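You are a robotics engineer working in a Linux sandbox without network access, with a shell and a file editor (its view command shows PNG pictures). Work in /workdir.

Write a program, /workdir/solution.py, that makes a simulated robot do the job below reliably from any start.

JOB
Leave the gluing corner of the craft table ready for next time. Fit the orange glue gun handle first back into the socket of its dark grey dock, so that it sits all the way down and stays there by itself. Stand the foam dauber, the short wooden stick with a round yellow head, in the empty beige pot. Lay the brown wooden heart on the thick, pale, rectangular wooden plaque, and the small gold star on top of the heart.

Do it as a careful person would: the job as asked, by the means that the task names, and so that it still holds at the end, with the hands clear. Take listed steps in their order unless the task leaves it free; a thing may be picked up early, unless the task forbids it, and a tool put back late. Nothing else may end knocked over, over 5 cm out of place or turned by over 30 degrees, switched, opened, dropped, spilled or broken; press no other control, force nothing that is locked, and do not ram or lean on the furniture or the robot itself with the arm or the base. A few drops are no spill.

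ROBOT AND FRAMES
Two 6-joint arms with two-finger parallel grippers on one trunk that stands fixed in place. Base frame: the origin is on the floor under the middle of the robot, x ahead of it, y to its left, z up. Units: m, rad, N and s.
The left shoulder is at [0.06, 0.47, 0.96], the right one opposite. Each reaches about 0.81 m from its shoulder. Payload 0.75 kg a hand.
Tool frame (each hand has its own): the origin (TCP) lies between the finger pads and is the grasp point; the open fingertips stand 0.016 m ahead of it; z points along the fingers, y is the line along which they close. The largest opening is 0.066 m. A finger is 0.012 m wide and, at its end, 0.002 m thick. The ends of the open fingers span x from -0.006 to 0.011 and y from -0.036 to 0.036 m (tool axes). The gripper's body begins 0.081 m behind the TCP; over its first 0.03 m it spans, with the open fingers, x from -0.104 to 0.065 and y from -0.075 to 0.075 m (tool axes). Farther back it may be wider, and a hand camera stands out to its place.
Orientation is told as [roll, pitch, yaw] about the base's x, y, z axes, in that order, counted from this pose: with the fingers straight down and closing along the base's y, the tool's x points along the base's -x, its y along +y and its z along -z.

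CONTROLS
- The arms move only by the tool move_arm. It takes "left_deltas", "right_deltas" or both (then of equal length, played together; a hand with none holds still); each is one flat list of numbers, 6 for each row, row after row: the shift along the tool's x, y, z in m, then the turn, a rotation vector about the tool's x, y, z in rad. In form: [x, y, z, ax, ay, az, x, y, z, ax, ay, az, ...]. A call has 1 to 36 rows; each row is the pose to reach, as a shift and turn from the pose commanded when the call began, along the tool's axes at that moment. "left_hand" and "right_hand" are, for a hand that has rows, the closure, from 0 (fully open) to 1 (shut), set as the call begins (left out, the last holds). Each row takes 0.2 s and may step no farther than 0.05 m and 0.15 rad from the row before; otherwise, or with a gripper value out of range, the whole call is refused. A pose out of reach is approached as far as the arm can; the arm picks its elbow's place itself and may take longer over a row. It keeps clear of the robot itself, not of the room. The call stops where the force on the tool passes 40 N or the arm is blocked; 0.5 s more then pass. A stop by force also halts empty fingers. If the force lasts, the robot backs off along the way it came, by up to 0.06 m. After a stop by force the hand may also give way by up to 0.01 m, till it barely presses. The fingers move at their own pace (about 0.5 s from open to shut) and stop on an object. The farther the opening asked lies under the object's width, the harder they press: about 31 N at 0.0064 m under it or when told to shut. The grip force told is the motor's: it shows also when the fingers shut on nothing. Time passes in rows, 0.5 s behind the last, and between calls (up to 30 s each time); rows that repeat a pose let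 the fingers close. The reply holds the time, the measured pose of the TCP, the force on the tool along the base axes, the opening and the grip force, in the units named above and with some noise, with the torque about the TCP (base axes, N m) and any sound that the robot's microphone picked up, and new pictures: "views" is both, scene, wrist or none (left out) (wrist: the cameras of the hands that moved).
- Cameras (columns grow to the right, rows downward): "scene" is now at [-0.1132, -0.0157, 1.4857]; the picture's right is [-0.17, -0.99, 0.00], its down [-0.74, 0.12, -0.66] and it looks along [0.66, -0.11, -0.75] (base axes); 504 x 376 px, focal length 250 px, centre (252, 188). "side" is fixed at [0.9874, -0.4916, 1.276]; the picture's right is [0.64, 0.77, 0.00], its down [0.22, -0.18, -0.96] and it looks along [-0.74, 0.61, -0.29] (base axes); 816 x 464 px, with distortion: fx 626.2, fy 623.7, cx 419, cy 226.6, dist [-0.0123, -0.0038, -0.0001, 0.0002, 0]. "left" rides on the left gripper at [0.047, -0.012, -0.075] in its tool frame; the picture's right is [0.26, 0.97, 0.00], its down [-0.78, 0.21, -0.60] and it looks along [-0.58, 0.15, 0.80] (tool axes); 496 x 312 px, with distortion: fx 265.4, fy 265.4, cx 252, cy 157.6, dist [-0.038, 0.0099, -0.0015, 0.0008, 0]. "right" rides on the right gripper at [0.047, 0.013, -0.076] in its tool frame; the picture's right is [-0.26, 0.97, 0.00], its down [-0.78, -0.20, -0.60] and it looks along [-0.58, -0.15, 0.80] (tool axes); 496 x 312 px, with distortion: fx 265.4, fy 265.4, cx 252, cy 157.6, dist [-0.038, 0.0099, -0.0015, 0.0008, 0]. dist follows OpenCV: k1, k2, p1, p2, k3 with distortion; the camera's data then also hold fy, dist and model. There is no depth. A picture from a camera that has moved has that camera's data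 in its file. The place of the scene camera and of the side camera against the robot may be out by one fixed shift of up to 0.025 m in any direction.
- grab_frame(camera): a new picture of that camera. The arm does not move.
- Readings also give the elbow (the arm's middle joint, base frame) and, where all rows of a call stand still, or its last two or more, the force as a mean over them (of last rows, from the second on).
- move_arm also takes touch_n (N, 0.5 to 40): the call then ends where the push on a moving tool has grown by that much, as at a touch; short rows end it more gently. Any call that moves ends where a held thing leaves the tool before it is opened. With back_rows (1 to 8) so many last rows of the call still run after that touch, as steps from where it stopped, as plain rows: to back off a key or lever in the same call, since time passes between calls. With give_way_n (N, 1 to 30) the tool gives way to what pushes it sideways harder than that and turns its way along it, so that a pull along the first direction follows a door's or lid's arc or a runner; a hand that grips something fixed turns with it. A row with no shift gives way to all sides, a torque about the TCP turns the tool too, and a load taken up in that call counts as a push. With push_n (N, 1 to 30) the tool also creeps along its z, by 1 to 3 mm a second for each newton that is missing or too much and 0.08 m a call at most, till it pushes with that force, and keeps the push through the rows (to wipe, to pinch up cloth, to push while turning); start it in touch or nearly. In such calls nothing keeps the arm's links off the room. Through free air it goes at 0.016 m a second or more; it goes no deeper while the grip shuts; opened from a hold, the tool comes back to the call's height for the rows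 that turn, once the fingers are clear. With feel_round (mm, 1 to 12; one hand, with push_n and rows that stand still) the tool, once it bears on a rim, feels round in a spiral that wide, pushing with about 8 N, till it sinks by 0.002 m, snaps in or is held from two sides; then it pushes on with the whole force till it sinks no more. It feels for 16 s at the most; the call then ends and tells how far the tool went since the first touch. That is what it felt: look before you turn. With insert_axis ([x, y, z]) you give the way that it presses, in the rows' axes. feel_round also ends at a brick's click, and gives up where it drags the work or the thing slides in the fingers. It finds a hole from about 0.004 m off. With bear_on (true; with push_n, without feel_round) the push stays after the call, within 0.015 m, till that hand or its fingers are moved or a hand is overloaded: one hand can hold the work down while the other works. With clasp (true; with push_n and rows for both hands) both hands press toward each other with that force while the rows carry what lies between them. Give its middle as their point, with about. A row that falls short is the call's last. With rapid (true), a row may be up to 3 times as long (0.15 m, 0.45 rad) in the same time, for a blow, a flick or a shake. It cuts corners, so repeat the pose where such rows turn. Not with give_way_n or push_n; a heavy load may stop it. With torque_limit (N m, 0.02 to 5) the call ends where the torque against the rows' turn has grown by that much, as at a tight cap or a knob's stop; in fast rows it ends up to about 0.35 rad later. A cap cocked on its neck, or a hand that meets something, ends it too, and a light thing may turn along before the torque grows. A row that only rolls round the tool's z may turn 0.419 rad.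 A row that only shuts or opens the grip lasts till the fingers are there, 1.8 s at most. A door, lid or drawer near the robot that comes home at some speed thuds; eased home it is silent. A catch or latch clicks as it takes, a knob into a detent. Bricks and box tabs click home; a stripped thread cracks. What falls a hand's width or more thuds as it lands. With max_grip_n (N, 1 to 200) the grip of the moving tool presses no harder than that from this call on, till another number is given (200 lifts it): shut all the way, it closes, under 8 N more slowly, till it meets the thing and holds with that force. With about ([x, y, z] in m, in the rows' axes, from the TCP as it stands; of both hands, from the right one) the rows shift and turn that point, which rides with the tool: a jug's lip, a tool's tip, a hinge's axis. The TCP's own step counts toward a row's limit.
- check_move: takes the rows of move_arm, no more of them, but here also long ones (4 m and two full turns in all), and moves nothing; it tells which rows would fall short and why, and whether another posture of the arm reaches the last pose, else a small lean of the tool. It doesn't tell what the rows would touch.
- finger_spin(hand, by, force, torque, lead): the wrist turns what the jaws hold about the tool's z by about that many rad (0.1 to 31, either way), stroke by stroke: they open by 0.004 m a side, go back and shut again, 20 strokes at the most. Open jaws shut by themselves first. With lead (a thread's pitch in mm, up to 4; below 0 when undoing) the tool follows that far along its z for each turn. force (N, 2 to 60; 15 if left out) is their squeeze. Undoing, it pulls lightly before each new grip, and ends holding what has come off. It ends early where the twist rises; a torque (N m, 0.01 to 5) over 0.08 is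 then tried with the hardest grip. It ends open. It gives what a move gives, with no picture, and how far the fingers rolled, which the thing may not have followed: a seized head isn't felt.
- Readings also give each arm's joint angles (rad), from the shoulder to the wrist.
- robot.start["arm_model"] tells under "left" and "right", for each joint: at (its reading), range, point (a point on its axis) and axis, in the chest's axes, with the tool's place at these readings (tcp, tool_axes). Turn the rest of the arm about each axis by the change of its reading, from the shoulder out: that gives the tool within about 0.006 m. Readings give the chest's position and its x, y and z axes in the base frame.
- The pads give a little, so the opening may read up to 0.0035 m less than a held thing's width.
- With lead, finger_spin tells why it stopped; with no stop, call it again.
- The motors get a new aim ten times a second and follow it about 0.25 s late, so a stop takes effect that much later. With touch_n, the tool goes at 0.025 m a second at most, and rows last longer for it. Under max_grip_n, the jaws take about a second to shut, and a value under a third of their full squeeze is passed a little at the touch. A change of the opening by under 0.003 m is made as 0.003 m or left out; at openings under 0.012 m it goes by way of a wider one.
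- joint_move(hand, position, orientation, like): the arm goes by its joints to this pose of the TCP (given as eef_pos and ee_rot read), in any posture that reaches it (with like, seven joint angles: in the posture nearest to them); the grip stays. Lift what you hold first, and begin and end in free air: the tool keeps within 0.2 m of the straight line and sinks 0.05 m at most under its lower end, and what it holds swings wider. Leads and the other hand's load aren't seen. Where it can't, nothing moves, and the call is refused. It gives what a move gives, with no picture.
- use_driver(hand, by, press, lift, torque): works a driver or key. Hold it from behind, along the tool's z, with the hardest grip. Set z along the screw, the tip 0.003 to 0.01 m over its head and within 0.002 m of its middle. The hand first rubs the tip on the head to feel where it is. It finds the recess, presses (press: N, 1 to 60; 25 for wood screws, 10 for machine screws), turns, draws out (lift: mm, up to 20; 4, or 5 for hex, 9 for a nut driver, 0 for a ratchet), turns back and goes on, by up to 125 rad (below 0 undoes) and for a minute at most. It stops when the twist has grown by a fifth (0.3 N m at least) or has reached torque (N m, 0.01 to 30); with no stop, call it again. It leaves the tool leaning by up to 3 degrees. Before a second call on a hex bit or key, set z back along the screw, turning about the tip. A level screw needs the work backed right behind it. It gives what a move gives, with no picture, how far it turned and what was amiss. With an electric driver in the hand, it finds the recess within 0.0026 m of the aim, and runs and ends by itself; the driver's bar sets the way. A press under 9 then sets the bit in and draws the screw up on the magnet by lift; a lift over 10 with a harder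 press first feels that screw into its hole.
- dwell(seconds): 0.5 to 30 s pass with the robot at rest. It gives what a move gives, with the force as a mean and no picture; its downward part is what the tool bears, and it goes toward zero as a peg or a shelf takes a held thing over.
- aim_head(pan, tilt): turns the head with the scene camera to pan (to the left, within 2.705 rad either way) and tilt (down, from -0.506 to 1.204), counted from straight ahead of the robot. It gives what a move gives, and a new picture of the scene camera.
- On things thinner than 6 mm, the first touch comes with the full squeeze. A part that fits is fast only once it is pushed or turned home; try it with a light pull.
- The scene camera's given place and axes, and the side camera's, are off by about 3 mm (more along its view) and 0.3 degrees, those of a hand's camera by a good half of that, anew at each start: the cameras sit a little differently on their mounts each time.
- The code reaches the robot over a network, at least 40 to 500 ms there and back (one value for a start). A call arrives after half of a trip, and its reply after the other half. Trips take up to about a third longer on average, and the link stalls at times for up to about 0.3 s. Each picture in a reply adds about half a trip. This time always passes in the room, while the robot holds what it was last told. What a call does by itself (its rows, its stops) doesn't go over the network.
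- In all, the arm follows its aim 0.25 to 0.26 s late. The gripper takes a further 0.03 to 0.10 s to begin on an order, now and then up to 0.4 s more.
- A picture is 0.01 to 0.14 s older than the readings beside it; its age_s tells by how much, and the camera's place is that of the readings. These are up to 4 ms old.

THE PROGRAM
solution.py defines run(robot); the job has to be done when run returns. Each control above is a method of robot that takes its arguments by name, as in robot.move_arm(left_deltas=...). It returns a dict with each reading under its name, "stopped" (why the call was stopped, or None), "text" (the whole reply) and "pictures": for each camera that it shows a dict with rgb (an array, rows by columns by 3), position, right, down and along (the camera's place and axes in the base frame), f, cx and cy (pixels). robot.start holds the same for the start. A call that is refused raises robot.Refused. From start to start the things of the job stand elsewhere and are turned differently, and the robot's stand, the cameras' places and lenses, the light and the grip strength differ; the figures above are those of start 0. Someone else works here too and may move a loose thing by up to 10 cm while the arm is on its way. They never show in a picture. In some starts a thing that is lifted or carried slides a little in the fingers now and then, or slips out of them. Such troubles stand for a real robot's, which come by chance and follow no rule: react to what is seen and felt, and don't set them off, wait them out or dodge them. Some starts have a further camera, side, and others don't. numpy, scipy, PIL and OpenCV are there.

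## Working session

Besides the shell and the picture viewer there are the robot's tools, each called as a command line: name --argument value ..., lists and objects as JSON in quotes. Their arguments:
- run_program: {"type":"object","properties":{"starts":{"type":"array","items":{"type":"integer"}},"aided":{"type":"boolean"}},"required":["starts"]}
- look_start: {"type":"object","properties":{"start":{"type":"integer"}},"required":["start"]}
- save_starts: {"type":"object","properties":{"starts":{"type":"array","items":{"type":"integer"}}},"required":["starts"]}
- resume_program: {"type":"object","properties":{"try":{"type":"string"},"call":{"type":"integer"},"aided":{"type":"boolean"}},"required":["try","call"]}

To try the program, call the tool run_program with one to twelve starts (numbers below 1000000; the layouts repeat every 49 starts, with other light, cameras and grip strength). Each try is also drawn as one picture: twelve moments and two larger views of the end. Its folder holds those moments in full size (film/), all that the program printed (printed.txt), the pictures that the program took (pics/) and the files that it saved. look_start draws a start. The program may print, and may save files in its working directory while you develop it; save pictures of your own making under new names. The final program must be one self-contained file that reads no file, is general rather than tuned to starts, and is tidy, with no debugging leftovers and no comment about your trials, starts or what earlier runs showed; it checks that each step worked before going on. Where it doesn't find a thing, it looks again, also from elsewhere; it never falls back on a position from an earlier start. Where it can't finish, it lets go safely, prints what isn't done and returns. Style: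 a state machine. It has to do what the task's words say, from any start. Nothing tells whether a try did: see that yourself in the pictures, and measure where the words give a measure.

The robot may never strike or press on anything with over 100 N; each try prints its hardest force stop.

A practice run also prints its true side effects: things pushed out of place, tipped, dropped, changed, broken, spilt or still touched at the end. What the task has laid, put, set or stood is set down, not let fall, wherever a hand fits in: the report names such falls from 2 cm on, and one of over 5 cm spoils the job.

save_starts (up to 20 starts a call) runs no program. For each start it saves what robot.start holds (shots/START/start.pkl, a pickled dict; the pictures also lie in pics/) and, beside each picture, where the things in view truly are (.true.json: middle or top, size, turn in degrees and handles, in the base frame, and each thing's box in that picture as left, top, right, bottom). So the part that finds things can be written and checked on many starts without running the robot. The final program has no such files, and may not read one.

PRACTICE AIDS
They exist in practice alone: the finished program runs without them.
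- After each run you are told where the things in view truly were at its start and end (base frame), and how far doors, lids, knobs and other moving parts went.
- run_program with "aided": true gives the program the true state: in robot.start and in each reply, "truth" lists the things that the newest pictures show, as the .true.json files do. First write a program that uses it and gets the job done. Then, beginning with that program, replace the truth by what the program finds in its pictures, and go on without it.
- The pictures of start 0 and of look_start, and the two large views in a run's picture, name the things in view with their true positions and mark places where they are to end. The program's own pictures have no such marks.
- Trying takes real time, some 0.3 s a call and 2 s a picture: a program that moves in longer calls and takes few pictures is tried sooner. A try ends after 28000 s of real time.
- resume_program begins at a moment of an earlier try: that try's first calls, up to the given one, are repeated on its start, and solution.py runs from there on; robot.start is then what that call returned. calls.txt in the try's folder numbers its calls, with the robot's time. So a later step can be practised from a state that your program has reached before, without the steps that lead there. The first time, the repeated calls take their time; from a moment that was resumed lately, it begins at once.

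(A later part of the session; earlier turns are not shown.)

```bash
cd /workdir; cat src/p1_geometry.py src/p2_shapes.py
```

```text
"""Tidies the gluing corner: gun into its dock, dauber into its pot, heart on the plaque, star on the heart.

The things are found by matching their known shapes to the edges and colours in the pictures.
One Kalman filter holds their poses together with the errors of the arms and cameras.
A state machine (class Job) takes the steps in order and checks each by touch and by sight.
"""
import copy
import enum
import itertools
import math
from collections import Counter, namedtuple

import cv2
import numpy as np
from numpy.linalg import inv, norm
from scipy.spatial import ConvexHull, cKDTree
from scipy.spatial.transform import Rotation

# ---------------------------------------------------------------------------------- geometry

X, Y, Z = np.eye(3)
DEG = math.pi / 180
TABLE = 0.86                                # height of the craft table
WORK_AREA = ((0.24, -0.38), (0.76, 0.38))   # the part of it that lies before the robot
SIDES = ('left', 'right')
OTHER = {'left': 'right', 'right': 'left'}


def unit(v):
    return v / np.maximum(norm(v, axis=-1, keepdims=True), 1e-12)


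def turn(vector):
    """The pose that turns by a rotation vector."""
    T = np.eye(4)
    T[:3, :3] = cv2.Rodrigues(np.array(vector, float))[0]
    return T


def shift(vector):
    T = np.eye(4)
    T[:3, 3] = vector
    return T


def apply(T, points):
    return np.asarray(points) @ T[:3, :3].T + T[:3, 3]


def nudge(T, step):
    """T shifted by step[:3] and turned about its own origin by step[3:], in its parent's axes."""
    out = turn(step[3:]) @ T
    out[:3, 3] = T[:3, 3] + step[:3]
    return out


def difference(A, B):
    """The step that nudges pose B into pose A."""
    R = A[:3, :3] @ B[:3, :3].T
    axis = np.array([R[2, 1] - R[1, 2], R[0, 2] - R[2, 0], R[1, 0] - R[0, 1]]) / 2
    sine = norm(axis)
    angle = math.atan2(sine, (np.trace(R) - 1) / 2)
    return np.concatenate([A[:3, 3] - B[:3, 3], axis * angle / max(sine, 1e-12)])


def is_near(A, B, distance, angle):
    step = difference(A, B)
    return norm(step[:3]) < distance and norm(step[3:]) < angle


def cheaper(*options):
    """Of several pairs of cost and choice, the first with the lowest cost."""
    return min(options, key=lambda option: option[0])


def grid(low, high, step):
    """Points at height zero that cover a rectangle."""
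    xs, ys = (np.arange(a, b + 1e-9, step) for a, b in zip(low, high))
    return np.array([(x, y, 0.0) for x in xs for y in ys])


def corners(low, high):
    return np.array(list(itertools.product(*zip(low, high))), float)


def circle(axis, count):
    """Unit vectors spread round an axis."""
    u = X if abs(axis[2]) > 0.9 else Z
    angles = (np.arange(count) + 0.5) * 2 * math.pi / count
    return np.outer(np.cos(angles), u) + np.outer(np.sin(angles), np.cross(axis, u))


class Solids:
    """A union of convex bodies, each given by its corners."""

    def __init__(self, bodies, spacing=0.008):
        planes = [np.unique(ConvexHull(body).equations.round(7), axis=0) for body in bodies]
        self.first = np.cumsum([0] + [len(p) for p in planes[:-1]])
        self.normals, self.offsets = np.hsplit(np.concatenate(planes), [3])
        self.frames = [self._frame(body, p, spacing) for body, p in zip(bodies, planes)]
        self.points = np.concatenate(self.frames)
        self.corners = np.concatenate(bodies)

    @staticmethod
    def _frame(body, planes, spacing):
        """Points along the edges of one body."""
        on_plane = np.abs(body @ planes[:, :3].T + planes[:, 3]) < 1e-6
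        points = [body]
        for i, j in itertools.combinations(range(len(body)), 2):
            if (on_plane[i] & on_plane[j]).sum() >= 2:
                points.append(np.linspace(body[i], body[j], int(norm(body[i] - body[j]) / spacing) + 2)[1:-1])
        return np.concatenate(points)

    def gaps(self, points):
        """How far each of the points stays outside, at least; negative inside."""
        return np.maximum.reduceat(self.normals @ points.T + self.offsets, self.first).min(0)

    def gap(self, points):
        return self.gaps(points).min() if len(points) else 1.0

    def hides(self, eye, points, margin=-0.0008):
        """Which of the points lie behind a body, grown by the margin, as seen from the eye."""
        length = norm(eye - points, axis=1)
        rate = self.normals @ unit(eye - points).T
        cut = -(self.normals @ points.T + self.offsets - margin) / np.where(abs(rate) < 1e-9, 1e-9, rate)
        enter = np.maximum.reduceat(np.where(rate <= -1e-9, cut, 0.002), self.first)
        leave = np.minimum.reduceat(np.where(rate > -1e-9, cut, length), self.first)
        return (np.maximum(enter, 0.002) < leave).any(0)


# ---------------------------------------------------------------------------------- the arms

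SHOULDER = {'left': np.array([0.06, 0.47, 0.96]), 'right': np.array([0.06, -0.47, 0.96])}
UPPER_ARM, FOREARM, HAND = np.array([0.0595, 0, 0.3]), 0.3, 0.1997
FINGERS_DOWN = turn(math.pi * Y)
OPEN = 0.066
PARKED = np.array([0, -0.28, 1.40, 0, 2.02, 0])
JOINT_LIMITS = np.array([(-1.9, -1.0, 0.74, -2.2, 0.40, -2.78), (1.9, 1.08, 2.40, 2.2, 2.03, 2.78)])
JOINT_COMFORT = np.array([(-1.6, -0.7, 1.12, -1.9, 0.70, -2.48), (1.6, 0.78, 2.10, 1.9, 1.73, 2.48)])
STRETCHED = 0.95   # with the elbow straighter than this, the joints' friction alone may read as a force stop

UPPER_ARM_BODY = Solids([corners((-0.035, -0.045, 0.05), (0.035, 0.045, 0.3)),
                         corners((-0.035, -0.05, 0.26), (0.09, 0.05, 0.335))], 0.03)
FOREARM_BODY = Solids([corners((-0.03, -0.045, -0.03), (0.03, 0.045, 0.19)),
                       corners((-0.035, -0.04, 0.19), (0.035, 0.04, 0.325))], 0.03)
HAND_BODY = Solids([corners((-0.030, -0.076, -0.098), (0.036, 0.076, -0.068)),
                    corners((-0.106, -0.030, -0.137), (-0.030, 0.030, -0.086)),
                    corners((0.036, -0.027, -0.097), (0.067, 0.027, -0.068)),
                    corners((-0.036, -0.036, -0.225), (0.036, 0.036, -0.098))], 0.015)
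FINGER_TIP = np.array([(0.0083, 0, 0.016), (-0.0017, 0, 0.016)])
FINGER_ROOT = np.array([(0.0244, 0, -0.042), (-0.0225, 0, -0.042)])
FINGER_FACE = np.vstack([np.linspace(*FINGER_TIP, 20), *np.linspace(FINGER_TIP, FINGER_ROOT, 60)])
FINGER_BODY = Solids([np.vstack([FINGER_TIP, FINGER_TIP + 0.0025 * Y, FINGER_ROOT + 0.0058 * Y,
                                 [(0.0198, 0.0272, -0.042), (-0.0170, 0.0272, -0.042)]]),
                      corners((-0.026, 0.0058, -0.070), (0.026, 0.028, -0.042)),
                      corners((0.026, 0.0058, -0.070), (0.034, 0.022, -0.052))], 0.004)


def link_poses(side, q):
    """The poses of upper arm, forearm and tool at the joint angles q."""
    upper = shift(SHOULDER[side]) @ turn(q[0] * Z) @ turn(q[1] * Y)
    fore = upper @ shift(UPPER_ARM) @ turn(q[2] * Y)
    tool = fore @ shift(FOREARM * Z) @ turn(q[3] * Z) @ turn(q[4] * Y) @ turn(q[5] * Z) @ shift(HAND * Z)
    return upper, fore, tool


def tool_pose(side, q):
    return link_poses(side, q)[2]


def joint_angles(side, T):
    """The joint angles, elbow up, for one tool pose or an array of them."""
    wrist = T[..., :3, 3] - HAND * T[..., :3, 2] - SHOULDER[side]
    upper, offset = norm(UPPER_ARM), math.atan2(UPPER_ARM[0], UPPER_ARM[2])
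    bend = np.arccos(np.clip(((wrist ** 2).sum(-1) - upper ** 2 - FOREARM ** 2) / (2 * upper * FOREARM), -1, 1))
    waist = np.arctan2(wrist[..., 1], wrist[..., 0])
    lean = (np.arctan2(norm(wrist[..., :2], axis=-1), wrist[..., 2])
            - np.arctan2(FOREARM * np.sin(bend), upper + FOREARM * np.cos(bend)))
    cw, sw, cp, sp = (f(a)[..., None] for a in (waist, lean + bend) for f in (np.cos, np.sin))
    ahead, across = cw * T[..., 0, :3] + sw * T[..., 1, :3], cw * T[..., 1, :3] - sw * T[..., 0, :3]
    below, along = cp * ahead - sp * T[..., 2, :3], sp * ahead + cp * T[..., 2, :3]
    return np.stack([waist, lean - offset, bend + offset, np.arctan2(across[..., 2], below[..., 2]),
                     np.arccos(np.clip(along[..., 2], -1, 1)), np.arctan2(along[..., 1], -along[..., 0])], -1)


def strain(side, T, slack=0.0):
    """The cost of tool poses for the arm; infinite near the limits of its joints, less so with slack (rad)."""
    q = joint_angles(side, T)
    inside = ((q >= JOINT_LIMITS[0] - slack) & (q <= JOINT_LIMITS[1] + slack)).all(-1)
    outside_comfort = (q - np.clip(q, *JOINT_COMFORT)) / 0.3
    stretch = np.maximum(STRETCHED - q[..., 2], 0) / 0.07
    return np.where(inside, outside_comfort ** 2 @ [1, 1, 1.5, 1, 1, 1] + stretch ** 2, np.inf)


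def upward(q):
    """The direction of up in the tool's axes, for an array of joint angles."""
    pitch = q[..., 1] + q[..., 2]
    xy = -np.sin(pitch) * np.exp(-1j * q[..., 3])
    zx = (np.cos(pitch) + 1j * xy.real) * np.exp(-1j * q[..., 4])
    xy = (zx.imag + 1j * xy.imag) * np.exp(-1j * q[..., 5])
    return np.stack([xy.real, xy.imag, zx.real], -1)


def finger_poses(tool, opening):
    """The poses of both fingers; the second is the mirror image of the first."""
    return [tool @ np.diag([1, sign, 1, 1]) @ shift(opening / 2 * Y) for sign in (1, -1)]


def arm_parts(side, q, opening):
    """Pairs of body and pose that make up an arm, the fingers last."""
    upper, fore, tool = link_poses(side, q)
    return [(UPPER_ARM_BODY, upper), (FOREARM_BODY, fore), (HAND_BODY, tool),
            *((FINGER_BODY, T) for T in finger_poses(tool, opening))]


# ---------------------------------------------------------------------------------- the things

# Ranges of log brightness, log red/green and log green/blue, each against the table's colour.
# Further sets of ranges are for the look of a surface that mirrors the light or lies in shadow.
PALE = ((-0.25, 0.20), (-0.06, 0.10), (-0.10, 0.14))
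BLACK, GREY = ((-2.50, -0.75), (-0.25, 0.35), (-0.45, 0.20)), ((-1.50, -0.12), (-0.22, 0.14), (-0.45, 0.02))
ORANGE = [((-0.85, 0.15), (0.16, 0.95), (0.14, 0.90)), ((0.05, 0.30), (0.08, 0.20), (0.14, 0.40))]
COLOURS = {
    'orange': ORANGE,
    'copper': [*ORANGE, ((-1.30, -0.10), (0.25, 0.95), (0.28, 1.00))],
    'gold': [((-0.90, 0.25), (-0.10, 0.60), (0.23, 1.40)), ((0.12, 0.30), (-0.20, -0.05), (-0.25, -0.05)),
             ((-1.70, -0.90), (0.00, 0.50), (0.50, 1.40))],
    'dark': [BLACK, GREY],
    'black': [BLACK],
    'grey': [GREY],
    'yellow': [((-0.80, 0.20), (-0.10, 0.40), (0.33, 1.40))],
    'beige': [((-0.90, 0.10), (0.02, 0.45), (0.05, 0.58))],
    'shade': [((-2.20, -0.35), (0.02, 0.45), (-0.08, 0.45))],
    'brown': [((-0.95, -0.08), (0.15, 0.65), (-0.08, 0.30))],
    'plain': [((-1.60, 0.30), (-0.25, 0.65), (-0.45, 0.16))],
    'pale': [PALE],
    'pine': [PALE, ((-0.30, -0.05), (0.02, 0.20), (0.04, 0.27)), ((-0.70, -0.25), (0.10, 0.30), (0.05, 0.30))],
}
SMOOTH, CREASE, TUBE = range(3)


class Shape:
    """A thing's bodies, sample points on its edges, and spots of known colour.

    An edge sample has a direction, the normals of the two faces that meet there and a radius of rounding.
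    """

    def __init__(self, symmetry=1):
        self.symmetry = symmetry
        self.rests = [np.eye(4)]   # the ways in which it can be set down
        self.props = []            # and further ways in which it may end up after a fall
        self.face = None           # a grid on its even top, if that is what tells it from the table
        self.lookalikes = []       # poses against the true one that share much of its outline
        self._bodies, self._edges, self._spots = [], [], []

    def line(self, a, b, normal1, normal2, count, radius=0.0, kind=CREASE):
        for u in (np.arange(count) + 0.5) / max(count, 1):
            self._edges.append(np.r_[a + (b - a) * u, unit(b - a), normal1, normal2, radius, kind])

    def ring(self, centre, axis, size, count, radius=0.0, kind=SMOOTH, facing=1):
        for out in circle(axis, count):
            self._edges.append(np.r_[centre + (size - radius) * out - radius * axis, np.cross(axis, out),
                                     axis, facing * out, radius, kind])

    def box(self, low, high, counts=(0, 0, 0), radius=0.0, kind=SMOOTH):
        low, high = np.array(low), np.array(high)
        self._bodies.append(corners(low + 0.2 * radius, high - 0.2 * radius))
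        half = np.diag((high - low) / 2 - radius)
        for k, a, b in itertools.product(range(3), (-1, 1), (-1, 1)):
            u, v = a * half[k - 1], b * half[k - 2]
            middle = (low + high) / 2 + u + v
            self.line(middle - half[k], middle + half[k], unit(u), unit(v), counts[k], radius, kind)

    def rod(self, a, b, size, count=0, rim=(0, 0), radius=0.001):
        a, b = np.array(a), np.array(b)
        axis = unit(b - a)
        self._bodies.append(np.vstack([end + size * circle(axis, 12) for end in (a, b)]))
        for sign, end, samples in zip((-1, 1), (a, b), rim):
            self.line(a, b, sign * axis, 0 * axis, count, size, TUBE)
            self.ring(end, sign * axis, size, samples, radius)

    def cone(self, ends, sizes, count):
        """A cone whose ends are square to the x axis."""
        base, tip = (end + size * circle(X, 12) for end, size in zip(np.array(ends), sizes))
        faces = unit(np.cross(np.roll(base, -1, 0) - base, tip - base))
        self._bodies.append(np.vstack([base, tip]))
        for k in range(12):
            self.line(base[k], tip[k], faces[k - 1], faces[k], count, kind=SMOOTH)

    def outline(self, points, top, spacing, bottom=None):
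        """The upper, and maybe the lower, edges of a wall that runs anticlockwise through the points."""
        for a, b in zip(points, np.roll(points, -1, 0)):
            out, count = np.cross(unit(b - a), Z), math.ceil(norm(b - a) / spacing)
            self.line(a + top * Z, b + top * Z, Z, out, count)
            if bottom is not None:
                self.line(a + bottom * Z, b + bottom * Z, -Z, out, count, kind=SMOOTH)

    def slab(self, points, top):
        self._bodies.append(np.vstack([points, points + top * Z]))

    def spots(self, colour, points, depth=0.0):
        """Points that show in this colour; they lie up to depth under the surface."""
        self._spots += [np.r_[point, depth, list(COLOURS).index(colour)] for point in points]

    def finish(self):
        edges, spots = np.array(self._edges), np.array(self._spots)
        self.point, self.along, self.normal1, self.normal2 = np.hsplit(edges[:, :12], 4)
        self.radius, self.kind = edges[:, 12], edges[:, 13]
        self.spot, self.spot_depth, self.spot_colour = spots[:, :3], spots[:, 3], spots[:, 4].astype(int)
        self.solids = Solids(self._bodies)
        self.height = self.solids.corners[:, 2].max()
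        self.middle = self.solids.points.mean(0)
        self.is_flat = self.height < 0.02
        self.extent = norm(self.solids.points[:, :2], axis=1).max()
        return self

    def contour(self, eye):
        """The points and directions of the edges that face the eye."""
        sight = unit(eye - self.point)
        a, b = (self.normal1 * sight).sum(1), (self.normal2 * sight).sum(1)
        tube, crease = self.kind == TUBE, (self.kind == CREASE) & (a > 0) & (b > 0)
        between, out = unit(self.normal1 + self.normal2), unit(np.cross(self.along, sight))
        out *= np.sign((np.where(tube[:, None], self.along, out) * between).sum(1))[:, None]
        points = self.point + self.radius[:, None] * np.where(crease[:, None], between, out)
        shown = tube | crease | (a * b < 0)
        return points[shown], self.along[shown]


def rectangle(x0, x1, half_width):
    return np.array([(x0, -half_width, 0), (x1, -half_width, 0), (x1, half_width, 0), (x0, half_width, 0)])


BARREL_HEIGHT, BARREL_RADIUS = 0.1186, 0.0188
SOCKET_FLOOR, SOCKET_RIM = 0.016, 0.042
POT_FLOOR, POT_RIM = 0.004, 0.080
HEART_TOP, PLAQUE_TOP, STAR_TOP = 0.010, 0.014, 0.004
TRIGGER = np.linspace((0.0315, 0, 0.060), (0.0315, 0, 0.095), 8)
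HALF_HEART = np.array([(0, -34.4, 0), (35.9, 4.2, 0), (37.4, 8, 0), (38.3, 12.5, 0), (37.6, 16.8, 0), (30.6, 29.6, 0),
                       (26.2, 33.1, 0), (21, 34.6, 0), (15.5, 33.3, 0), (0, 23, 0)]) / 1000


def gun_shape():
    """Origin under the middle of the foot, x toward the nozzle."""
    shape, z = Shape(), BARREL_HEIGHT
    shape.box((-0.025, -0.015, 0), (0.025, 0.015, 0.030), (8, 6, 4), 0.003)
    shape.box((-0.0186, -0.0128, 0.028), (0.0168, 0.0128, z), (0, 0, 12), 0.007)
    shape.rod((-0.0398, 0, z), (0.0703, 0, z), BARREL_RADIUS, 16, (24, 24), 0.003)
    shape.box((0.027, -0.006, 0.060), (0.036, 0.006, 0.100))
    shape.cone([(0.0703, 0, z - 0.0025), (0.0971, 0, z - 0.0147)], (0.0122, 0.0013), 8)
    shape.rod((-0.085, 0, z), (-0.040, 0, z), 0.0055)
    on_axis = np.linspace((-0.03, 0, z), (0.06, 0, z), 12)
    shape.spots('orange', on_axis + 0.011 * np.tile(circle(X, 4), (3, 1)), 0.035)
    shape.spots('orange', [(0, 0, h) for h in np.linspace(0.045, 0.09, 4)], 0.03)
    shape.spots('dark', [(x, y, 0.015) for x in (-0.017, 0, 0.017) for y in (-0.007, 0.007)], 0.025)
    shape.spots('copper', np.linspace((0.077, 0, z - 0.0055), (0.085, 0, z - 0.009), 3), 0.016)
    shape.rests += [shift(0.015 * Z) @ turn(sign * 88 * DEG * X) for sign in (1, -1)]
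    shape.props += [turn(tilt * DEG * Y) @ shift(-edge * X) for tilt, edge in ((55, 0.024), (-62, -0.024))]
    return shape.finish()


def dock_shape():
    """Origin on the table under the middle of the socket, x toward the drip pad."""
    shape = Shape()
    shape.box((-0.0615, -0.0603, 0), (0.1403, 0.0603, 0.0115), (20, 12, 0), 0.003)
    shape.box((-0.0322, -0.0218, 0.004), (0.0322, 0.0218, SOCKET_RIM), (8, 6, 4), 0.003)
    shape.box((0.045, -0.053, 0.010), (0.075, -0.030, 0.026))
    shape.outline(rectangle(-0.0295, 0.0295, 0.019)[::-1], SOCKET_RIM, 0.007)
    shape.outline(rectangle(0.067, 0.130, 0.030), 0.015, 0.008)
    shape.spots('orange', grid((0.08, -0.018), (0.12, 0.018), 0.018) + 0.015 * Z)
    shape.spots('grey', [(x, y, 0.013) for x in (-0.05, -0.01, 0.03, 0.09, 0.125) for y in (-0.046, 0.046)])
    shape.spots('black', [(x, 0, SOCKET_RIM) for x in (-0.015, 0, 0.015)])
    return shape.finish()


def dauber_shape():
    shape = Shape(symmetry=0)
    shape.rod((0, 0, 0), (0, 0, 0.0214), 0.0177, 4, (24, 24), 0.002)
    shape.rod((0, 0, 0.0214), (0, 0, 0.100), 0.0076, 16, (0, 12))
    shape.spots('yellow', 0.011 * circle(Z, 8) + 0.011 * Z, 0.022)
    shape.spots('beige', [h * Z for h in np.linspace(0.04, 0.094, 6)], 0.025)
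    shape.rests.append(shift(0.0203 * Z) @ turn(97.4 * DEG * Y))
    return shape.finish()


def pot_shape():
    shape = Shape(symmetry=0)
    shape.rod((0, 0, 0), (0, 0, POT_RIM), 0.0274, 10, (0, 24))
    shape.ring(0 * Z, -Z, 0.0259, 24, 0.001)
    shape.ring(POT_RIM * Z, Z, 0.0243, 32, kind=CREASE, facing=-1)
    shape.spots('shade', 0.013 * circle(Z, 6) + POT_RIM * Z)
    shape.spots('beige', np.vstack([0.022 * circle(Z, 8) + h * Z for h in (0.015, 0.035)]), 0.012)
    return shape.finish()


def heart_shape():
    """The y axis points from the tip to the notch."""
    shape = Shape()
    shape.outline(np.vstack([HALF_HEART, HALF_HEART[-2:0:-1] * (-1, 1, 1)]), HEART_TOP, 0.005, bottom=0)
    for half in (HALF_HEART, HALF_HEART * (-1, 1, 1)):
        shape.slab(half, HEART_TOP)
        shape.spots('brown', 0.7 * np.vstack([half[[1, 4, 6]], np.linspace(half[0], half[1], 4)[:3]]) + HEART_TOP * Z)
    return shape.finish()


def plaque_shape():
    shape, (length, width) = Shape(symmetry=2), (0.0546, 0.0422)
    shape.box((-length, -width, 0), (length, width, PLAQUE_TOP), (16, 12, 0), 0.001, CREASE)
    shape.spots('pine', grid((-0.045, -0.03), (0.045, 0.03), 0.03) + PLAQUE_TOP * Z)
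    shape.face = grid((-0.051, -0.039), (0.051, 0.039), 0.003) + PLAQUE_TOP * Z
    shape.lookalikes = [shift(step * axis) for step in (-0.024, -0.016, -0.008, 0.008, 0.016, 0.024) for axis in (X, Y)]
    shape.lookalikes += [shift((length - width) * corner) @ turn(90 * DEG * Z) for corner in grid((-1, -1), (1, 1), 2)]
    return shape.finish()


def star_shape():
    """One of the five tips points along y."""
    shape = Shape(symmetry=5)
    angles = np.radians(90 + 36 * np.arange(10))
    points = np.c_[np.cos(angles), np.sin(angles), 0 * angles] * np.tile([0.0192, 0.0087], 5)[:, None]
    shape.outline(points, STAR_TOP, 0.005, bottom=0)
    for k in range(0, 10, 2):
        shape.slab(np.array([points[k - 1], points[k], points[k + 1], -0.3 * points[k]]), STAR_TOP)
    shape.spots('gold', np.vstack([0.35 * points[::2], 0 * Z]) + STAR_TOP * Z)
    shape.spots('plain', 2.3 * points[1::2] + STAR_TOP * Z)
    return shape.finish()


SHAPES = {'dock': dock_shape(), 'gun': gun_shape(), 'heart': heart_shape(), 'pot': pot_shape(),
          'dauber': dauber_shape(), 'plaque': plaque_shape(), 'star': star_shape()}

# A step puts a thing on a support, with its origin at seat in the support's frame. On its way there it
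# passes a rim of that height over the seat. It counts as done within a play: sideways, in height and in tilt.
# The dauber shows only its tip from the pot, so its play takes in every pose that is not outside the pot.
Step = namedtuple('Step', 'thing support seat rim play words')
STEPS = (
    Step('gun', 'dock', SOCKET_FLOOR * Z, SOCKET_RIM - SOCKET_FLOOR, (0.008, 0.005, 12), 'the glue gun in its dock'),
    Step('dauber', 'pot', POT_FLOOR * Z, POT_RIM - POT_FLOOR, (0.036, 0.03, 30), 'the foam dauber in the pot'),
    Step('heart', 'plaque', PLAQUE_TOP * Z, 0.0, (0.014, 0.005, 12), 'the heart on the plaque'),
    Step('star', 'heart', HEART_TOP * Z + 0.002 * Y, 0.0, (0.011, 0.005, 12), 'the star on the heart'),
)
HOVER = 0.022   # how far over the rim a thing arrives
SUPPORT = {step.thing: step.support for step in STEPS}
CONTAINER = {step.thing: step.support for step in STEPS if step.rim}
# What else than the table a thing may be found on, and how high.
BEARERS = {'gun': [('dock', SOCKET_FLOOR), ('dock', 0.012)],
           'dauber': [('pot', POT_FLOOR), ('dock', 0.012)],
           'heart': [('plaque', PLAQUE_TOP), ('dock', 0.012)],
           'star': [('heart', HEART_TOP), ('plaque', PLAQUE_TOP), ('dock', 0.012)]}

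# The table's fittings, in the dock's frame: the corner of its top, the racks with cards and seals,
# and the spaces of the tall tools and of the dock's cord.
TABLE_EDGES = np.array([0.32, 0.30])
CORNER = Solids([corners((-0.14, -0.21, -1), (*TABLE_EDGES, 1))], 1.0)
TABLE_RIMS = [np.linspace((*TABLE_EDGES, 0), (*TABLE_EDGES, 0) - 0.5 * axis, 20) for axis in (X, Y)]
RACKS = [corners((-0.3, -0.2, -0.1), (0.045, -0.075, 0.016)), corners((0.11, -0.195, -0.1), (0.29, -0.145, 0.016))]
FITTINGS = Solids(RACKS + [corners((-0.6, -1.0, -0.1), (0.36, -0.33, 0.25)),
                           corners((-0.5, -0.1, -0.1), (-0.08, 0.1, 0.11))], 1.0)

# ---------------------------------------------------------------------------------- grasps

# Tool poses in a thing's frame, their costs, and the shifts from which the fingers slide in level;
# the openings to come and to go with; the range of widths that a good hold reads; and the squeeze.
Grasps = namedtuple('Grasps', 'poses costs entries opening release widths force')
PAD = np.array([0.003, 0, 0.004])
LOOSE = 1000   # added to the cost of a grasp that is good only for dragging


def pinch(heading, tilt, flip):
    """The tool pointing down, its tip swung by tilt toward the heading, and maybe turned half round."""
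    return turn(heading * Z) @ turn(-tilt * Y) @ FINGERS_DOWN @ turn(flip * math.pi * Z)


def flat_pinch(point, heading, tilt, flip, thickness):
    """A pinch of a flat thing, and how far its fingers reach back and ahead of the point within that thickness.

    The lowest corners of the fingertips are at the height of the point.
    """
    tool = pinch(heading, tilt, flip)
    face = apply(tool, FINGER_FACE)
    lowest = face[:, 2].min()
    along = face[face[:, 2] < lowest + thickness] @ (math.cos(heading), math.sin(heading), 0)
    return shift(point - lowest * Z) @ tool, along.min(), along.max()


def gun_grasps():
    """Across the barrel, the foot or the lower handle, with the closing fingers clear of the parts next to that."""
    foot, handle, _, trigger = (Solids([frame], 1.0) for frame in SHAPES['gun'].solids.frames[:4])

    def clears(tool, parts, openings, margin):
        faces = np.vstack([apply(T, FINGER_FACE) for opening in openings for T in finger_poses(tool, opening)])
        return all(part.gap(faces) > margin for part in parts)

    rolls = [0] + [sign * roll for roll in (12, 24, 36, 48, 60, 72, 78, 84, 90, 102) for sign in (1, -1)]
    for x, pitch, roll, flip in itertools.product(np.arange(-0.03, 0.061, 0.01), range(-70, 71, 10), rolls, (0, 1)):
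        on_barrel = shift((x, 0, BARREL_HEIGHT)) @ turn(roll * DEG * X)
        tool = on_barrel @ pinch(0, pitch * DEG, flip) @ shift(-PAD + 0.002 * Z)
        if clears(tool, (handle, trigger), [2 * BARREL_RADIUS], 0.0):
            yield tool, ((x - 0.01) / 0.03) ** 2 + (pitch / 55) ** 2 + min((roll / 30) ** 2, 3) + 0.3 * flip, 0 * X
    for heading, tilt, flip in itertools.product((90, -90), range(36, 145, 6), (0, 1)):
        tool = pinch(heading * DEG, tilt * DEG, flip) @ shift(-PAD - 0.002 * Z)
        cost = ((tilt - 90) / 45) ** 2 + 0.3 * flip
        for skew, shallow in itertools.product(range(-40, 41, 10), (0, 1)):
            on_foot = shift((0, -0.011 * shallow * np.sign(heading), 0.015)) @ turn(skew * DEG * Y) @ tool
            yield on_foot, cost + 7 + abs(skew) / 8 + 2 * shallow + LOOSE * bool(skew or shallow), 0 * X
        for on_handle in (shift((-0.001, 0, height)) @ tool for height in (0.045, 0.048, 0.051)):
            if clears(on_handle, (foot, trigger), (0.035, 0.06), 0.002):
                yield on_handle, cost + 5, 0 * X


def dauber_grasps():
    """Across the stick near its end; less deep, or nearer the head, for a dauber that lies on the table."""
    for heading, tilt, flip in itertools.product(range(0, 360, 15), range(0, 141, 10), (0, 1)):
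        tool, cost = pinch(heading * DEG, tilt * DEG, flip) @ shift(-PAD), min(((tilt - 10) / 35) ** 2, 4) + 0.6 * flip
        if tilt <= 80:
            yield shift(0.088 * Z) @ tool @ shift(-0.002 * Z), cost, 0 * X
        if tilt >= 30:
            yield shift(0.088 * Z) @ tool @ shift(-0.006 * Z), cost + 1, 0 * X
            yield shift(0.055 * Z) @ tool @ shift(-0.005 * Z), cost + 1, 0 * X


def heart_grasps():
    """The heart is as wide as the fingers open. They take the slim wedge between a lobe and the side opposite."""
    for sign, tilt, flip in itertools.product((1, -1), range(-35, 46, 5), (0, 1)):
        heading, middle = (90 + 35 * sign) * DEG, (0.0078 * sign, 0.0039, 0.0015)
        tool, _, ahead = flat_pinch(middle, heading, tilt * DEG, flip, 0.008)
        inward, leftward, _ = turn(heading * Z)[:3, :3].T
        yield (shift(-ahead * inward) @ tool, ((tilt - 10) / 22) ** 2 + 0.5 * flip,
               -0.022 * inward + 0.002 * sign * leftward)


def star_grasps():
    """Across the star, square to one of its tips, where it is narrowest to the touch."""
    for heading, tilt, flip in itertools.product(range(18, 360, 36), range(-40, 41, 5), (0, 1)):
        tool, back, ahead = flat_pinch(0 * Z, 0, tilt * DEG, flip, 0.003)
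        yield turn(heading * DEG * Z) @ shift(-(back + ahead) / 2 * X) @ tool, (tilt / 15) ** 2 + 0.5 * flip, 0 * X


def entry_pose(name, thing, tool):
    """The pose at which the open fingers come down beside a thing, to hold it with the tool at the given pose."""
    grasps, grasp = GRASPS[name], inv(thing) @ tool
    nearest = norm(grasps.poses[:, :3, :3] - grasp[:3, :3], axis=(1, 2)).argmin()
    return shift(thing[:3, :3] @ grasps.entries[nearest]) @ tool


def grasp_set(name, candidates, opening, *rest):
    """Those of the candidates in which the open hand is clear of the thing itself."""
    points = SHAPES[name].solids.points
    kept = [(tool, cost, entry) for tool, cost, entry in candidates
            if HAND_BODY.gap(apply(inv(tool), points)) > 0.007
            and all(FINGER_BODY.gap(apply(inv(T), points - entry)) > 0.0025 for T in finger_poses(tool, opening))]
    return Grasps(*(np.array(column) for column in zip(*kept)), opening, *rest)


GRASPS = {'gun': grasp_set('gun', gun_grasps(), OPEN, OPEN, (0.028, 0.061), 200),
          'dauber': grasp_set('dauber', dauber_grasps(), 0.058, 0.034, (0.008, 0.017), 200),
          'heart': grasp_set('heart', heart_grasps(), OPEN, OPEN, (0.050, 0.067), 20),
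          'star': grasp_set('star', star_grasps(), 0.054, 0.044, (0.022, 0.037), 200)}
```

```bash
cd /workdir; cat src/p7_job.py
```

```text
# ---------------------------------------------------------------------------------- the job

State = enum.Enum('State', 'SURVEY PLAN SEARCH PUSH REACH GRIP DRAG CARRY HAND_OVER LOWER RELEASE '
                           'RECOVER SET_ASIDE INSPECT FINISH')
MOST_TRANSITIONS, MOST_PICKS, MOST_SEARCHES, MOST_LOWERINGS, MOST_HANDOVERS, MOST_INSPECTIONS = 300, 14, 4, 4, 4, 3


class Job:
    """The state machine. Each state is a method that returns the next one."""

    def __init__(self, robot):
        self.world = World(robot.start)
        self.driver = Driver(robot, self.world)
        self.step = self.leg = self.next_leg = self.shove = self.seat = self.origin = self.steady_width = None
        self.fallen, self.given_up, self.views, self.watched_from = set(), set(), {}, []
        self.shunned = {step.thing: [] for step in STEPS}
        self.count = Counter()

    def run(self, state=State.SURVEY):
        for _ in range(MOST_TRANSITIONS):
            if state is State.FINISH:
                break
            state = self.attempt(getattr(self, state.name.lower())) or State.RECOVER
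        self.finish()

    @staticmethod
    def attempt(action, *arguments):
        """The result of an action, or None if it meets with a setback or can't be worked out from what is known."""
        try:
            return action(*arguments)
        except (Setback, LookupError, ValueError) as setback:
            print(f'{action.__name__}: {setback}')
            return None

    # Looking.

    def look(self, camera, wanted):
        """Takes a picture; returns the things that it bears out, and those that have moved or are gone.

        A flat thing shows too faintly to be called gone unless it is looked for.
        """
        world, before = self.world, self.world.things()
        view = self.views[camera] = self.driver.picture(camera)
        seen = world.see(view, wanted, self.fallen)
        changed = {name for name in world.known - seen - set(world.holder)
                   if (world.is_gone(view, name, 0.25) if name in wanted
                       else SHAPES[name].height > 0.03 and world.is_gone(view, name))}
        for name in seen - set(world.holder):
            leeway = 0.01 if SHAPES[name].lookalikes else 0.025
            if name not in before or norm(world.thing(name)[:3, 3] - before[name][:3, 3]) > leeway:
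                changed.add(name)
            if camera != 'scene':
                world.vouch(view, name)
        world.confirmed -= changed
        return seen, changed

    def free_hands(self, target):
        """The empty hands, the nearer first."""
        return sorted(set(SIDES) - set(self.world.holder.values()), key=lambda side: norm(SHOULDER[side] - target))

    def aim_hand(self, side, target, distance, elevation, avoid=()):
        """Points a hand's camera at a point; returns whether it found a way to."""
        for tool in itertools.islice(viewpoints(self.world, side, target, distance, elevation, avoid), 3):
            goal = joint_angles(side, tool)
            if find_route(Clutter(self.world, side), self.world.joints(side), goal, OPEN):
                self.driver.travel(side, goal, **{f'{side}_hand': 0.0})
                return True
        return False

    def look_at(self, target, wanted, distance=0.27, avoid=()):
        """Looks at a point with whichever free hand can; returns what look does, and the direction of view."""
        for side in self.free_hands(target):
            if OTHER[side] not in self.world.holder.values():
                self.driver.park(OTHER[side])
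            if self.aim_hand(side, target, distance, 55, avoid):
                return *self.look(side, wanted), unit(target - self.world.tool(side)[:3, 3])
        return set(), set(), Z

    def watchers(self, target):
        """The cameras that watch a held thing: the other hand's, aimed from a new side, or the head's; and its own."""
        side = self.leg.side
        if not self.aim_hand(OTHER[side], target, 0.27 if self.step.rim else 0.23, 35, self.watched_from):
            return ['scene', side]
        self.watched_from.append(unit(target - self.world.tool(OTHER[side])[:3, 3]))
        return [OTHER[side], side]

    def may_have_slid(self):
        """Whether the hold has not been seen to be steady, or the fingers tell that it has changed since."""
        return self.steady_width is None or abs(self.world.opening[self.leg.side] - self.steady_width) > 0.0004

    def watch(self, cameras, wanted):
        """Looks at the held thing with these cameras; returns whether they bear out how it is held."""
        world, name = self.world, self.step.thing
        before = world.in_hand(name)
        world.may_slide(name, 2.0 if self.may_have_slid() else 0.6)
        for camera in cameras:
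            self.look(camera, wanted)
        borne_out = world.check_hold([self.views[camera] for camera in cameras], name)
        turned = norm(difference(world.in_hand(name), before)[3:]) > 10 * DEG
        self.steady_width = None if turned else world.opening[self.leg.side]
        return borne_out

    def watch_from_aside(self):
        name = self.step.thing
        return self.watch(self.watchers(apply(self.world.thing(name), SHAPES[name].middle)), {name})

    def confirm(self, name):
        """Checks a thing from close by, from several directions if need be; forgets it if it isn't there."""
        world, shape, tried, misses = self.world, SHAPES[name], [], 0
        while name in world.known - world.confirmed and len(tried) < (5 if shape.lookalikes else 3) and misses < 2:
            target, avoid = apply(world.thing(name), shape.middle), tried + world.sightings[name][-1:]
            seen, changed, direction = self.look_at(target, {name}, 0.19 + shape.extent, avoid)
            tried.append(direction)
            misses += name in changed - seen
        if name not in world.confirmed:
            world.known.discard(name)
        return name in world.confirmed

    def missing(self):
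        """The things whose places aren't sure, and that are still worth seeking."""
        needed = {'dock', *(name for step in self.open_steps()[:1] for name in (step.thing, step.support))}
        return [name for name in SHAPES if not self.world.is_sure(name)
                and self.count['searches', name] < (MOST_SEARCHES if name in needed else 1)]

    def overview(self):
        """Looks with the head, the free hands out of its way."""
        for side in self.free_hands(Z):
            self.driver.park(side)
        return self.look('scene', set(SHAPES) - set(self.world.holder))

    # Judging.

    def is_done(self, step):
        world = self.world
        if not {step.thing, step.support} <= world.known or step.thing in world.holder:
            return False
        on_support = inv(world.thing(step.support)) @ world.thing(step.thing)
        off, (sideways, height, tilt) = on_support[:3, 3] - step.seat, step.play
        return (norm(off[:2]) < sideways and abs(off[2]) < height and on_support[2, 2] > math.cos(tilt * DEG)
                and (step.thing != 'gun' or on_support[0, 0] > 0.9))

    def open_steps(self):
        return [step for step in STEPS if not self.is_done(step) and step.thing not in self.given_up]

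    def goal(self):
        """Where the held thing is to end, by the latest that is known of its support."""
        return self.seat if self.leg.relay else self.world.thing(self.step.support) @ self.seat

    def backed_off_freely(self, side, tool, opening, most):
        """The tool pose backed off as far as the arm and the things around allow, up to the most."""
        clutter = Clutter(self.world, side)
        for distance in np.arange(most, 0.03, -0.015):
            pose = backed_off(tool, distance)
            if np.isfinite(strain(side, pose, 0.03)) and clutter.gap_at(pose, opening) > 0.012:
                return pose
        return backed_off(tool, 0.04)

    # The states.

    def survey(self):
        for side in SIDES:
            self.driver.park(side)
        self.driver.call('aim_head', pan=0.0, tilt=0.85)
        self.overview()
        for side in SIDES:
            target = np.r_[np.mean(WORK_AREA, 0), TABLE] + 0.15 * SHOULDER[side] * Y - 0.04 * X
            if self.aim_hand(side, target, 0.34, 60):
                self.look(side, set(SHAPES))
            self.driver.park(side)
        return State.PLAN

    def plan(self):
        if self.missing():
            return State.SEARCH
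        if not self.open_steps():
            return State.INSPECT
        step = self.step = self.open_steps()[0]
        self.count['picks', step.thing] += 1
        if ({step.thing, step.support} <= self.world.known and step.support not in self.given_up
                and self.count['picks', step.thing] <= MOST_PICKS):
            planner = CarryPlanner(self.world, step, self.shunned[step.thing])
            askew = SHAPES[step.thing].is_flat and self.world.thing(step.thing)[2, 2] < math.cos(8 * DEG)
            self.shove = planner.plan_push() if askew else None
            self.leg = None if self.shove else planner.plan()
            if self.leg:
                return State.REACH
            self.shove = self.shove or planner.plan_push()
            if self.shove:
                return State.PUSH
        self.given_up.add(step.thing)
        return State.PLAN

    def search(self):
        """Finds a missing thing: where it was last, with the head, then all over the table's corner."""
        world, name = self.world, self.missing()[0]
        last = world.thing(name)[:3, 3] if name in world.base else np.r_[np.mean(WORK_AREA, 0), TABLE]
        if not self.confirm(name):
            self.count['searches', name] += 1
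            self.overview()
            places = sorted(world.table_points(0.13, 0.0), key=lambda place: norm(place - last))
            for target in [last, *places[:10]]:
                if self.confirm(name):
                    break
                self.look_at(target, {name}, avoid=[-Z] * (self.count['searches', name] % 2 == 0))
                self.fallen |= {name} & set(GRASPS)
        if self.confirm(name):
            self.count['searches', name] = 0
        return State.CARRY if world.holder else State.PLAN

    def push(self):
        """Shifts a thing that leans on another, or that can't be grasped where it is."""
        world, name, (side, start, stroke) = self.world, self.step.thing, self.shove
        planned = world.thing(name)
        tool = planned @ start
        self.driver.park(OTHER[side])
        far = self.backed_off_freely(side, tool, OPEN, 0.12)
        self.driver.travel(side, joint_angles(side, far), **{f'{side}_hand': 0.0})
        self.look(side, {name})
        self.driver.set_fingers(side, 0.0)
        self.driver.arrive(side, backed_off(tool, 0.035), GENTLE, 0.004, 0.005)
        _, changed = self.look(side, {name})
        moved = difference(world.thing(name), planned)[:3]
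        if not changed and norm(moved) < 0.01:
            tool = shift(moved) @ tool
            self.driver.arrive(side, tool, SLOW, 0.003, 0.0015)
            self.driver.slide(side, shift(stroke) @ tool, SLOW, learn=False)
            world.put(name, shift(PUSH * unit(stroke)) @ world.thing(name), TUMBLED)
            world.confirmed.discard(name)
            self.fallen.add(name)
        self.driver.slide(side, self.backed_off_freely(side, world.tool(side), 0.0, 0.1), GENTLE)
        return State.PLAN

    def reach(self):
        self.driver.park(OTHER[self.leg.side])
        return State.GRIP if self.close_in(self.leg) else State.PLAN

    def close_in(self, leg):
        """Brings the open fingers round the thing by stages; draws back and says no if it has been moved meanwhile."""
        world, name, side, grasp = self.world, self.step.thing, leg.side, leg.grasp
        planned, entry = world.thing(name), entry_pose(name, IDENTITY, grasp)
        far = self.backed_off_freely(side, planned @ entry, OPEN, 0.15)
        self.driver.travel(side, joint_angles(side, far), **{f'{side}_hand': 0.0})
        stages = [(backed_off(planned @ entry, 0.065), GENTLE, 0.008, 0.005),
                  (backed_off(planned @ entry, 0.028), GENTLE, 0.003, 0.005),
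                  (backed_off(planned @ entry, 0.009), SLOW, 0.002, 0.005)]
        stages += [(planned @ entry, SLOW, 0.003, 0.0022)] * (name == 'heart')
        for stage, (pose, *care) in enumerate(stages):
            seen, changed = self.look(side, {name})
            moved = difference(world.thing(name), planned)
            lost = stage > 1 and name not in seen
            if changed or lost or norm(moved[:3]) > 0.012 or norm(moved[3:]) > 12 * DEG:
                if lost:
                    world.confirmed.discard(name)
                    self.shunned[name].append((side, grasp))
                self.driver.slide(side, far, GENTLE)
                return False
            self.driver.arrive(side, world.thing(name) @ inv(planned) @ pose, *care,
                               **{f'{side}_hand': float(1 - GRASPS[name].opening / OPEN)})
        target = world.thing(name) @ grasp
        if name == 'star':
            self.driver.slide(side, shift(-0.001 * Z) @ target, SLOW, learn=False)
        elif norm(self.driver.arrive(side, target, SLOW, 0.003, 0.0022)) > 0.006:
            raise Setback(f'the fingers are held up on their way round the {name}')
        return True

    def grip(self):
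        self.origin = self.world.thing(self.step.thing)
        self.take(self.leg)
        self.count['handovers'] = 0
        if self.leg.dragged:
            return State.DRAG
        if self.origin[2, 2] > 0.9:
            self.steady_width = self.world.opening[self.leg.side]
        self.lift()
        return State.CARRY

    def take(self, leg):
        """Shuts the fingers on the thing and checks the hold by their width."""
        world, name, side, grasps = self.world, self.step.thing, leg.side, GRASPS[self.step.thing]
        thing = world.thing(name)
        self.driver.set_fingers(side, 0.0, grasps.force)
        if name == 'star' and 0.001 < world.opening[side] < 0.007:
            self.topple(side)
        if not grasps.widths[0] < world.opening[side] < grasps.widths[1]:
            self.shunned[name].append((side, leg.grasp))
            self.fallen.add(name)
            raise Setback(f'the fingers have shut to {world.opening[side]:.3f} m, which does not fit the {name}')
        in_hand = inv(world.tool(side)) @ thing
        world.hold(name, side, shift(-(in_hand @ leg.grasp)[1, 3] * Y) @ in_hand)
        self.fallen.discard(name)
        self.leg, self.count['lowerings'], self.watched_from, self.steady_width = leg, 0, [], None

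    def topple(self, side):
        """Tips over a flat thing that stands on its edge between the fingers."""
        self.driver.set_fingers(side, 0.016)
        self.driver.slide(side, shift(0.014 * Z) @ self.world.tool(side), SLOW)
        self.driver.slide(side, self.world.tool(side) @ shift(0.016 * Y), SLOW)

    def lift(self):
        """Raises the held thing straight up, clear of its support's rim if it is near that."""
        world, side, step = self.world, self.leg.side, self.step
        thing, support = world.thing(step.thing), world.thing(step.support)
        near = norm(thing[:2, 3] - support[:2, 3]) < 0.035
        top = support[2, 3] + step.seat[2] + step.rim + HOVER if near else TABLE + 0.035
        rise = max(top - apply(thing, SHAPES[step.thing].solids.corners)[:, 2].min(), 0.005)
        self.driver.slide(side, shift(rise * Z) @ world.tool(side), 0.6 * GENTLE)

    def steady(self):
        """While a held thing may have sagged in the fingers, looks at it and lifts it clear anew."""
        for _ in range(3):
            if self.may_have_slid():
                self.watch_from_aside()
                self.lift()

    def drag(self):
        """Draws the held thing over the table to its stop, or as far as it comes."""
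        world, name = self.world, self.step.thing
        self.attempt(self.driver.slide, self.leg.side, self.leg.stop @ inv(world.in_hand(name)), SLOW)
        self.seat = world.thing(name)
        return State.RELEASE

    def carry(self):
        """Takes the held thing to just over its place, or else to where the other hand can take over."""
        world, step, side = self.world, self.step, self.leg.side
        if self.missing():
            return State.SEARCH
        self.count['lowerings'] += 1
        if self.count['lowerings'] > 2 * MOST_LOWERINGS:
            return State.SET_ASIDE
        if SHAPES[step.thing].is_flat:
            self.watch([side], {step.thing})
        else:
            self.steady()
        self.driver.park(OTHER[side])
        planner = CarryPlanner(world, step, self.shunned[step.thing])
        grasp = inv(world.in_hand(step.thing))
        goal = planner.end_of(self.leg, grasp)
        if goal is None and step.thing == 'gun' and self.count['handovers'] < MOST_HANDOVERS:
            self.count['handovers'] += 1
            meeting, self.next_leg = planner.handover(side, grasp)
            if self.next_leg:
                self.driver.travel(side, joint_angles(side, meeting @ grasp))
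                return State.HAND_OVER
        if goal is None or step.support not in world.known or self.count['lowerings'] > MOST_LOWERINGS:
            self.shunned[step.thing].append(self.leg[:2])
            goal = planner.best_stop(side, grasp, self.origin)
            self.leg = self.leg._replace(stop=goal)
        self.seat = goal if self.leg.relay else inv(planner.support) @ goal
        rise = 0.04 if self.leg.relay else step.rim + HOVER
        self.driver.travel(side, joint_angles(side, shift(rise * Z) @ goal @ grasp))
        return State.LOWER

    def hand_over(self):
        """Passes the held thing to the other hand, unless it has turned in the fingers on its way."""
        giver = self.leg.side
        if self.watch_from_aside() and not self.may_have_slid() and self.close_in(self.next_leg):
            self.take(self.next_leg)
            self.let_go(giver)
        return State.CARRY

    def lower(self):
        """Sets the held thing down by stages, watched by its own hand and by the other, or else by the head."""
        world, step, side = self.world, self.step, self.leg.side
        name, planned, rim = step.thing, self.goal(), 0.0 if self.leg.relay else step.rim
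        wanted = {name} if self.leg.relay else {name, step.support}
        target, tight = apply(planned, min(SHAPES[name].height, 0.08) / 2 * Z) + rim * Z, rim and name == 'gun'
        tolerance = 0.006 if self.leg.relay else 0.0015 if tight else 0.003
        for stage, (height, leeway) in enumerate(((0.016, 2.5), (0.008, 1.5), (0.003, 1 if rim else 1.5))):
            if stage == 0 or stage == 1 and tight:
                cameras = self.watchers(target)
            if not self.watch(cameras, wanted) and self.count['lowerings'] < 3:
                raise Setback(f'the pictures do not show how the {name} is held')
            if wanted.intersection(self.missing()) or norm(self.goal()[:3, 3] - planned[:3, 3]) > 0.015:
                self.lift()
                return State.CARRY
            self.hold_over(rim + height + 0.002 * (rim > 0), leeway * tolerance)
        if rim:
            self.driver.slide(side, self.tool_over(rim - 0.012), SLOW, learn=False)
            if world.thing(name)[2, 3] > self.goal()[2, 3] + rim - 0.005:
                raise Setback(f'the {name} has caught on the rim')
        if rim > 0.03:
            self.hold_over(0.012, 0.003, 0.6 * GENTLE)
        for depth in (0.002, 0.005):
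            self.driver.slide(side, self.tool_over(-depth), SLOW, learn=False)
            if world.thing(name)[2, 3] < self.goal()[2, 3] + 0.0015:
                break
        if world.thing(name)[2, 3] > self.goal()[2, 3] + 0.007:
            raise Setback(f'the {name} does not go all the way down')
        return State.RELEASE

    def tool_over(self, height):
        """The tool's pose that has the held thing at this height over its goal."""
        return shift(height * Z) @ self.goal() @ inv(self.world.in_hand(self.step.thing))

    def hold_over(self, height, tolerance, pace=SLOW):
        origin = self.world.in_hand(self.step.thing)[:3, 3]
        self.driver.arrive(self.leg.side, self.tool_over(height), pace, tolerance, 0.004, origin)

    def release(self):
        """Opens the fingers, draws back and looks at the result."""
        world, name, side = self.world, self.step.thing, self.leg.side
        held, goal, wanted = world.thing(name), self.goal(), {name, self.step.support}
        yaw = difference(held, goal)[5]
        world.put(name, nudge(goal, np.r_[held[:2, 3] - goal[:2, 3], 0, 0, 0, yaw]), SET_DOWN)
        world.confirmed.discard(name)
        if goal[2, 2] < 0.9:
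            self.fallen.add(name)
        self.let_go(side)
        if norm(world.q[OTHER[side]] - PARKED) > 0.2:
            self.look(OTHER[side], wanted)
        self.look(side, wanted)
        self.confirm(name)
        return State.PLAN

    def let_go(self, side):
        """Opens the fingers and takes them off the thing the way they came."""
        world, name = self.world, self.step.thing
        self.driver.set_fingers(side, GRASPS[name].release)
        tool = entry_pose(name, world.thing(name), world.tool(side))
        if name == 'heart':
            self.driver.slide(side, shift(0.004 * Z) @ tool, SLOW)
        self.driver.slide(side, backed_off(tool, 0.035), 0.6 * GENTLE)
        self.driver.slide(side, self.backed_off_freely(side, tool, OPEN, 0.13), GENTLE, **{f'{side}_hand': 0.0})

    def recover(self):
        """Gets the working hand free again: with its thing, if it still has it."""
        world = self.world
        self.count['recoveries'] += 1
        if self.count['recoveries'] > 30:
            return State.FINISH
        for name, side in list(world.holder.items()):
            if world.opening[side] < GRASPS[name].widths[0]:
                world.put(name, shift(np.r_[world.thing(name)[:2, 3], TABLE]), NEWLY_FOUND)
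                world.known.discard(name)
                self.fallen.add(name)
        for side in self.free_hands(Z):
            self.draw_back(side)
        if world.holder:
            self.lift()
            return State.CARRY
        world.confirmed -= {self.step.thing} if self.step else set()
        return State.PLAN if world.overview else State.SURVEY

    def set_aside(self):
        """Gives up a carry: lets go of the thing on a free place, or else straight below."""
        world = self.world
        for name, side in list(world.holder.items()):
            if self.attempt(self.put_back, name, side) is None:
                self.attempt(self.put_down, side)
            world.put(name, world.thing(name), TUMBLED)
            world.confirmed.discard(name)
            self.fallen.add(name)
            self.attempt(self.driver.set_fingers, side, GRASPS[name].release)
        for side in SIDES:
            self.attempt(self.draw_back, side)
        return State.PLAN

    def put_back(self, name, side):
        """Lowers a held thing onto a free place on the table; returns its pose there."""
        world = self.world
        goal = CarryPlanner(world, self.step).best_stop(side, inv(world.in_hand(name)), self.origin)
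        tool = goal @ inv(world.in_hand(name))
        self.lift()
        self.driver.park(OTHER[side])
        self.driver.travel(side, joint_angles(side, shift(0.04 * Z) @ tool))
        self.driver.arrive(side, tool, SLOW, 0.005, 0.003)
        return goal

    def put_down(self, side):
        """Lowers a held thing straight down onto whatever lies under it."""
        clutter, tool, opening = Clutter(self.world, side), self.world.tool(side), self.world.opening[side]
        poses = (shift(-drop * Z) @ tool for drop in np.arange(0, tool[2, 3] - TABLE, 0.003))
        self.driver.slide(side, next((T for T in poses if clutter.gap_at(T, opening, 0.0) < 0.001), tool), SLOW)

    def draw_back(self, side):
        """Opens an empty hand and takes it away from the things and from the other hand."""
        tool = self.world.tool(side)
        if tool[2, 3] < TABLE + 0.2 or Clutter(self.world, side).gap_at(tool, self.world.opening[side]) < 0.03:
            self.driver.set_fingers(side, GRASPS[self.step.thing].release if self.step else OPEN)
            self.driver.slide(side, self.backed_off_freely(side, tool, OPEN, 0.1), 0.6 * GENTLE)

    def inspect(self):
        """With the hands clear, checks that what was done still holds."""
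        self.count['inspections'] += 1
        self.overview()
        again = (self.open_steps() or self.missing()) and self.count['inspections'] < MOST_INSPECTIONS
        return State.PLAN if again else State.FINISH

    def finish(self):
        """Leaves the hands empty and clear, and says what isn't done."""
        self.set_aside()
        for side in SIDES:
            self.attempt(self.driver.park, side)
        undone = [step.words for step in STEPS if not self.is_done(step)]
        print('Not done: ' + '; '.join(undone) + '.' if undone else 'The gluing corner is ready.')


def run(robot):
    Job(robot).run()
```

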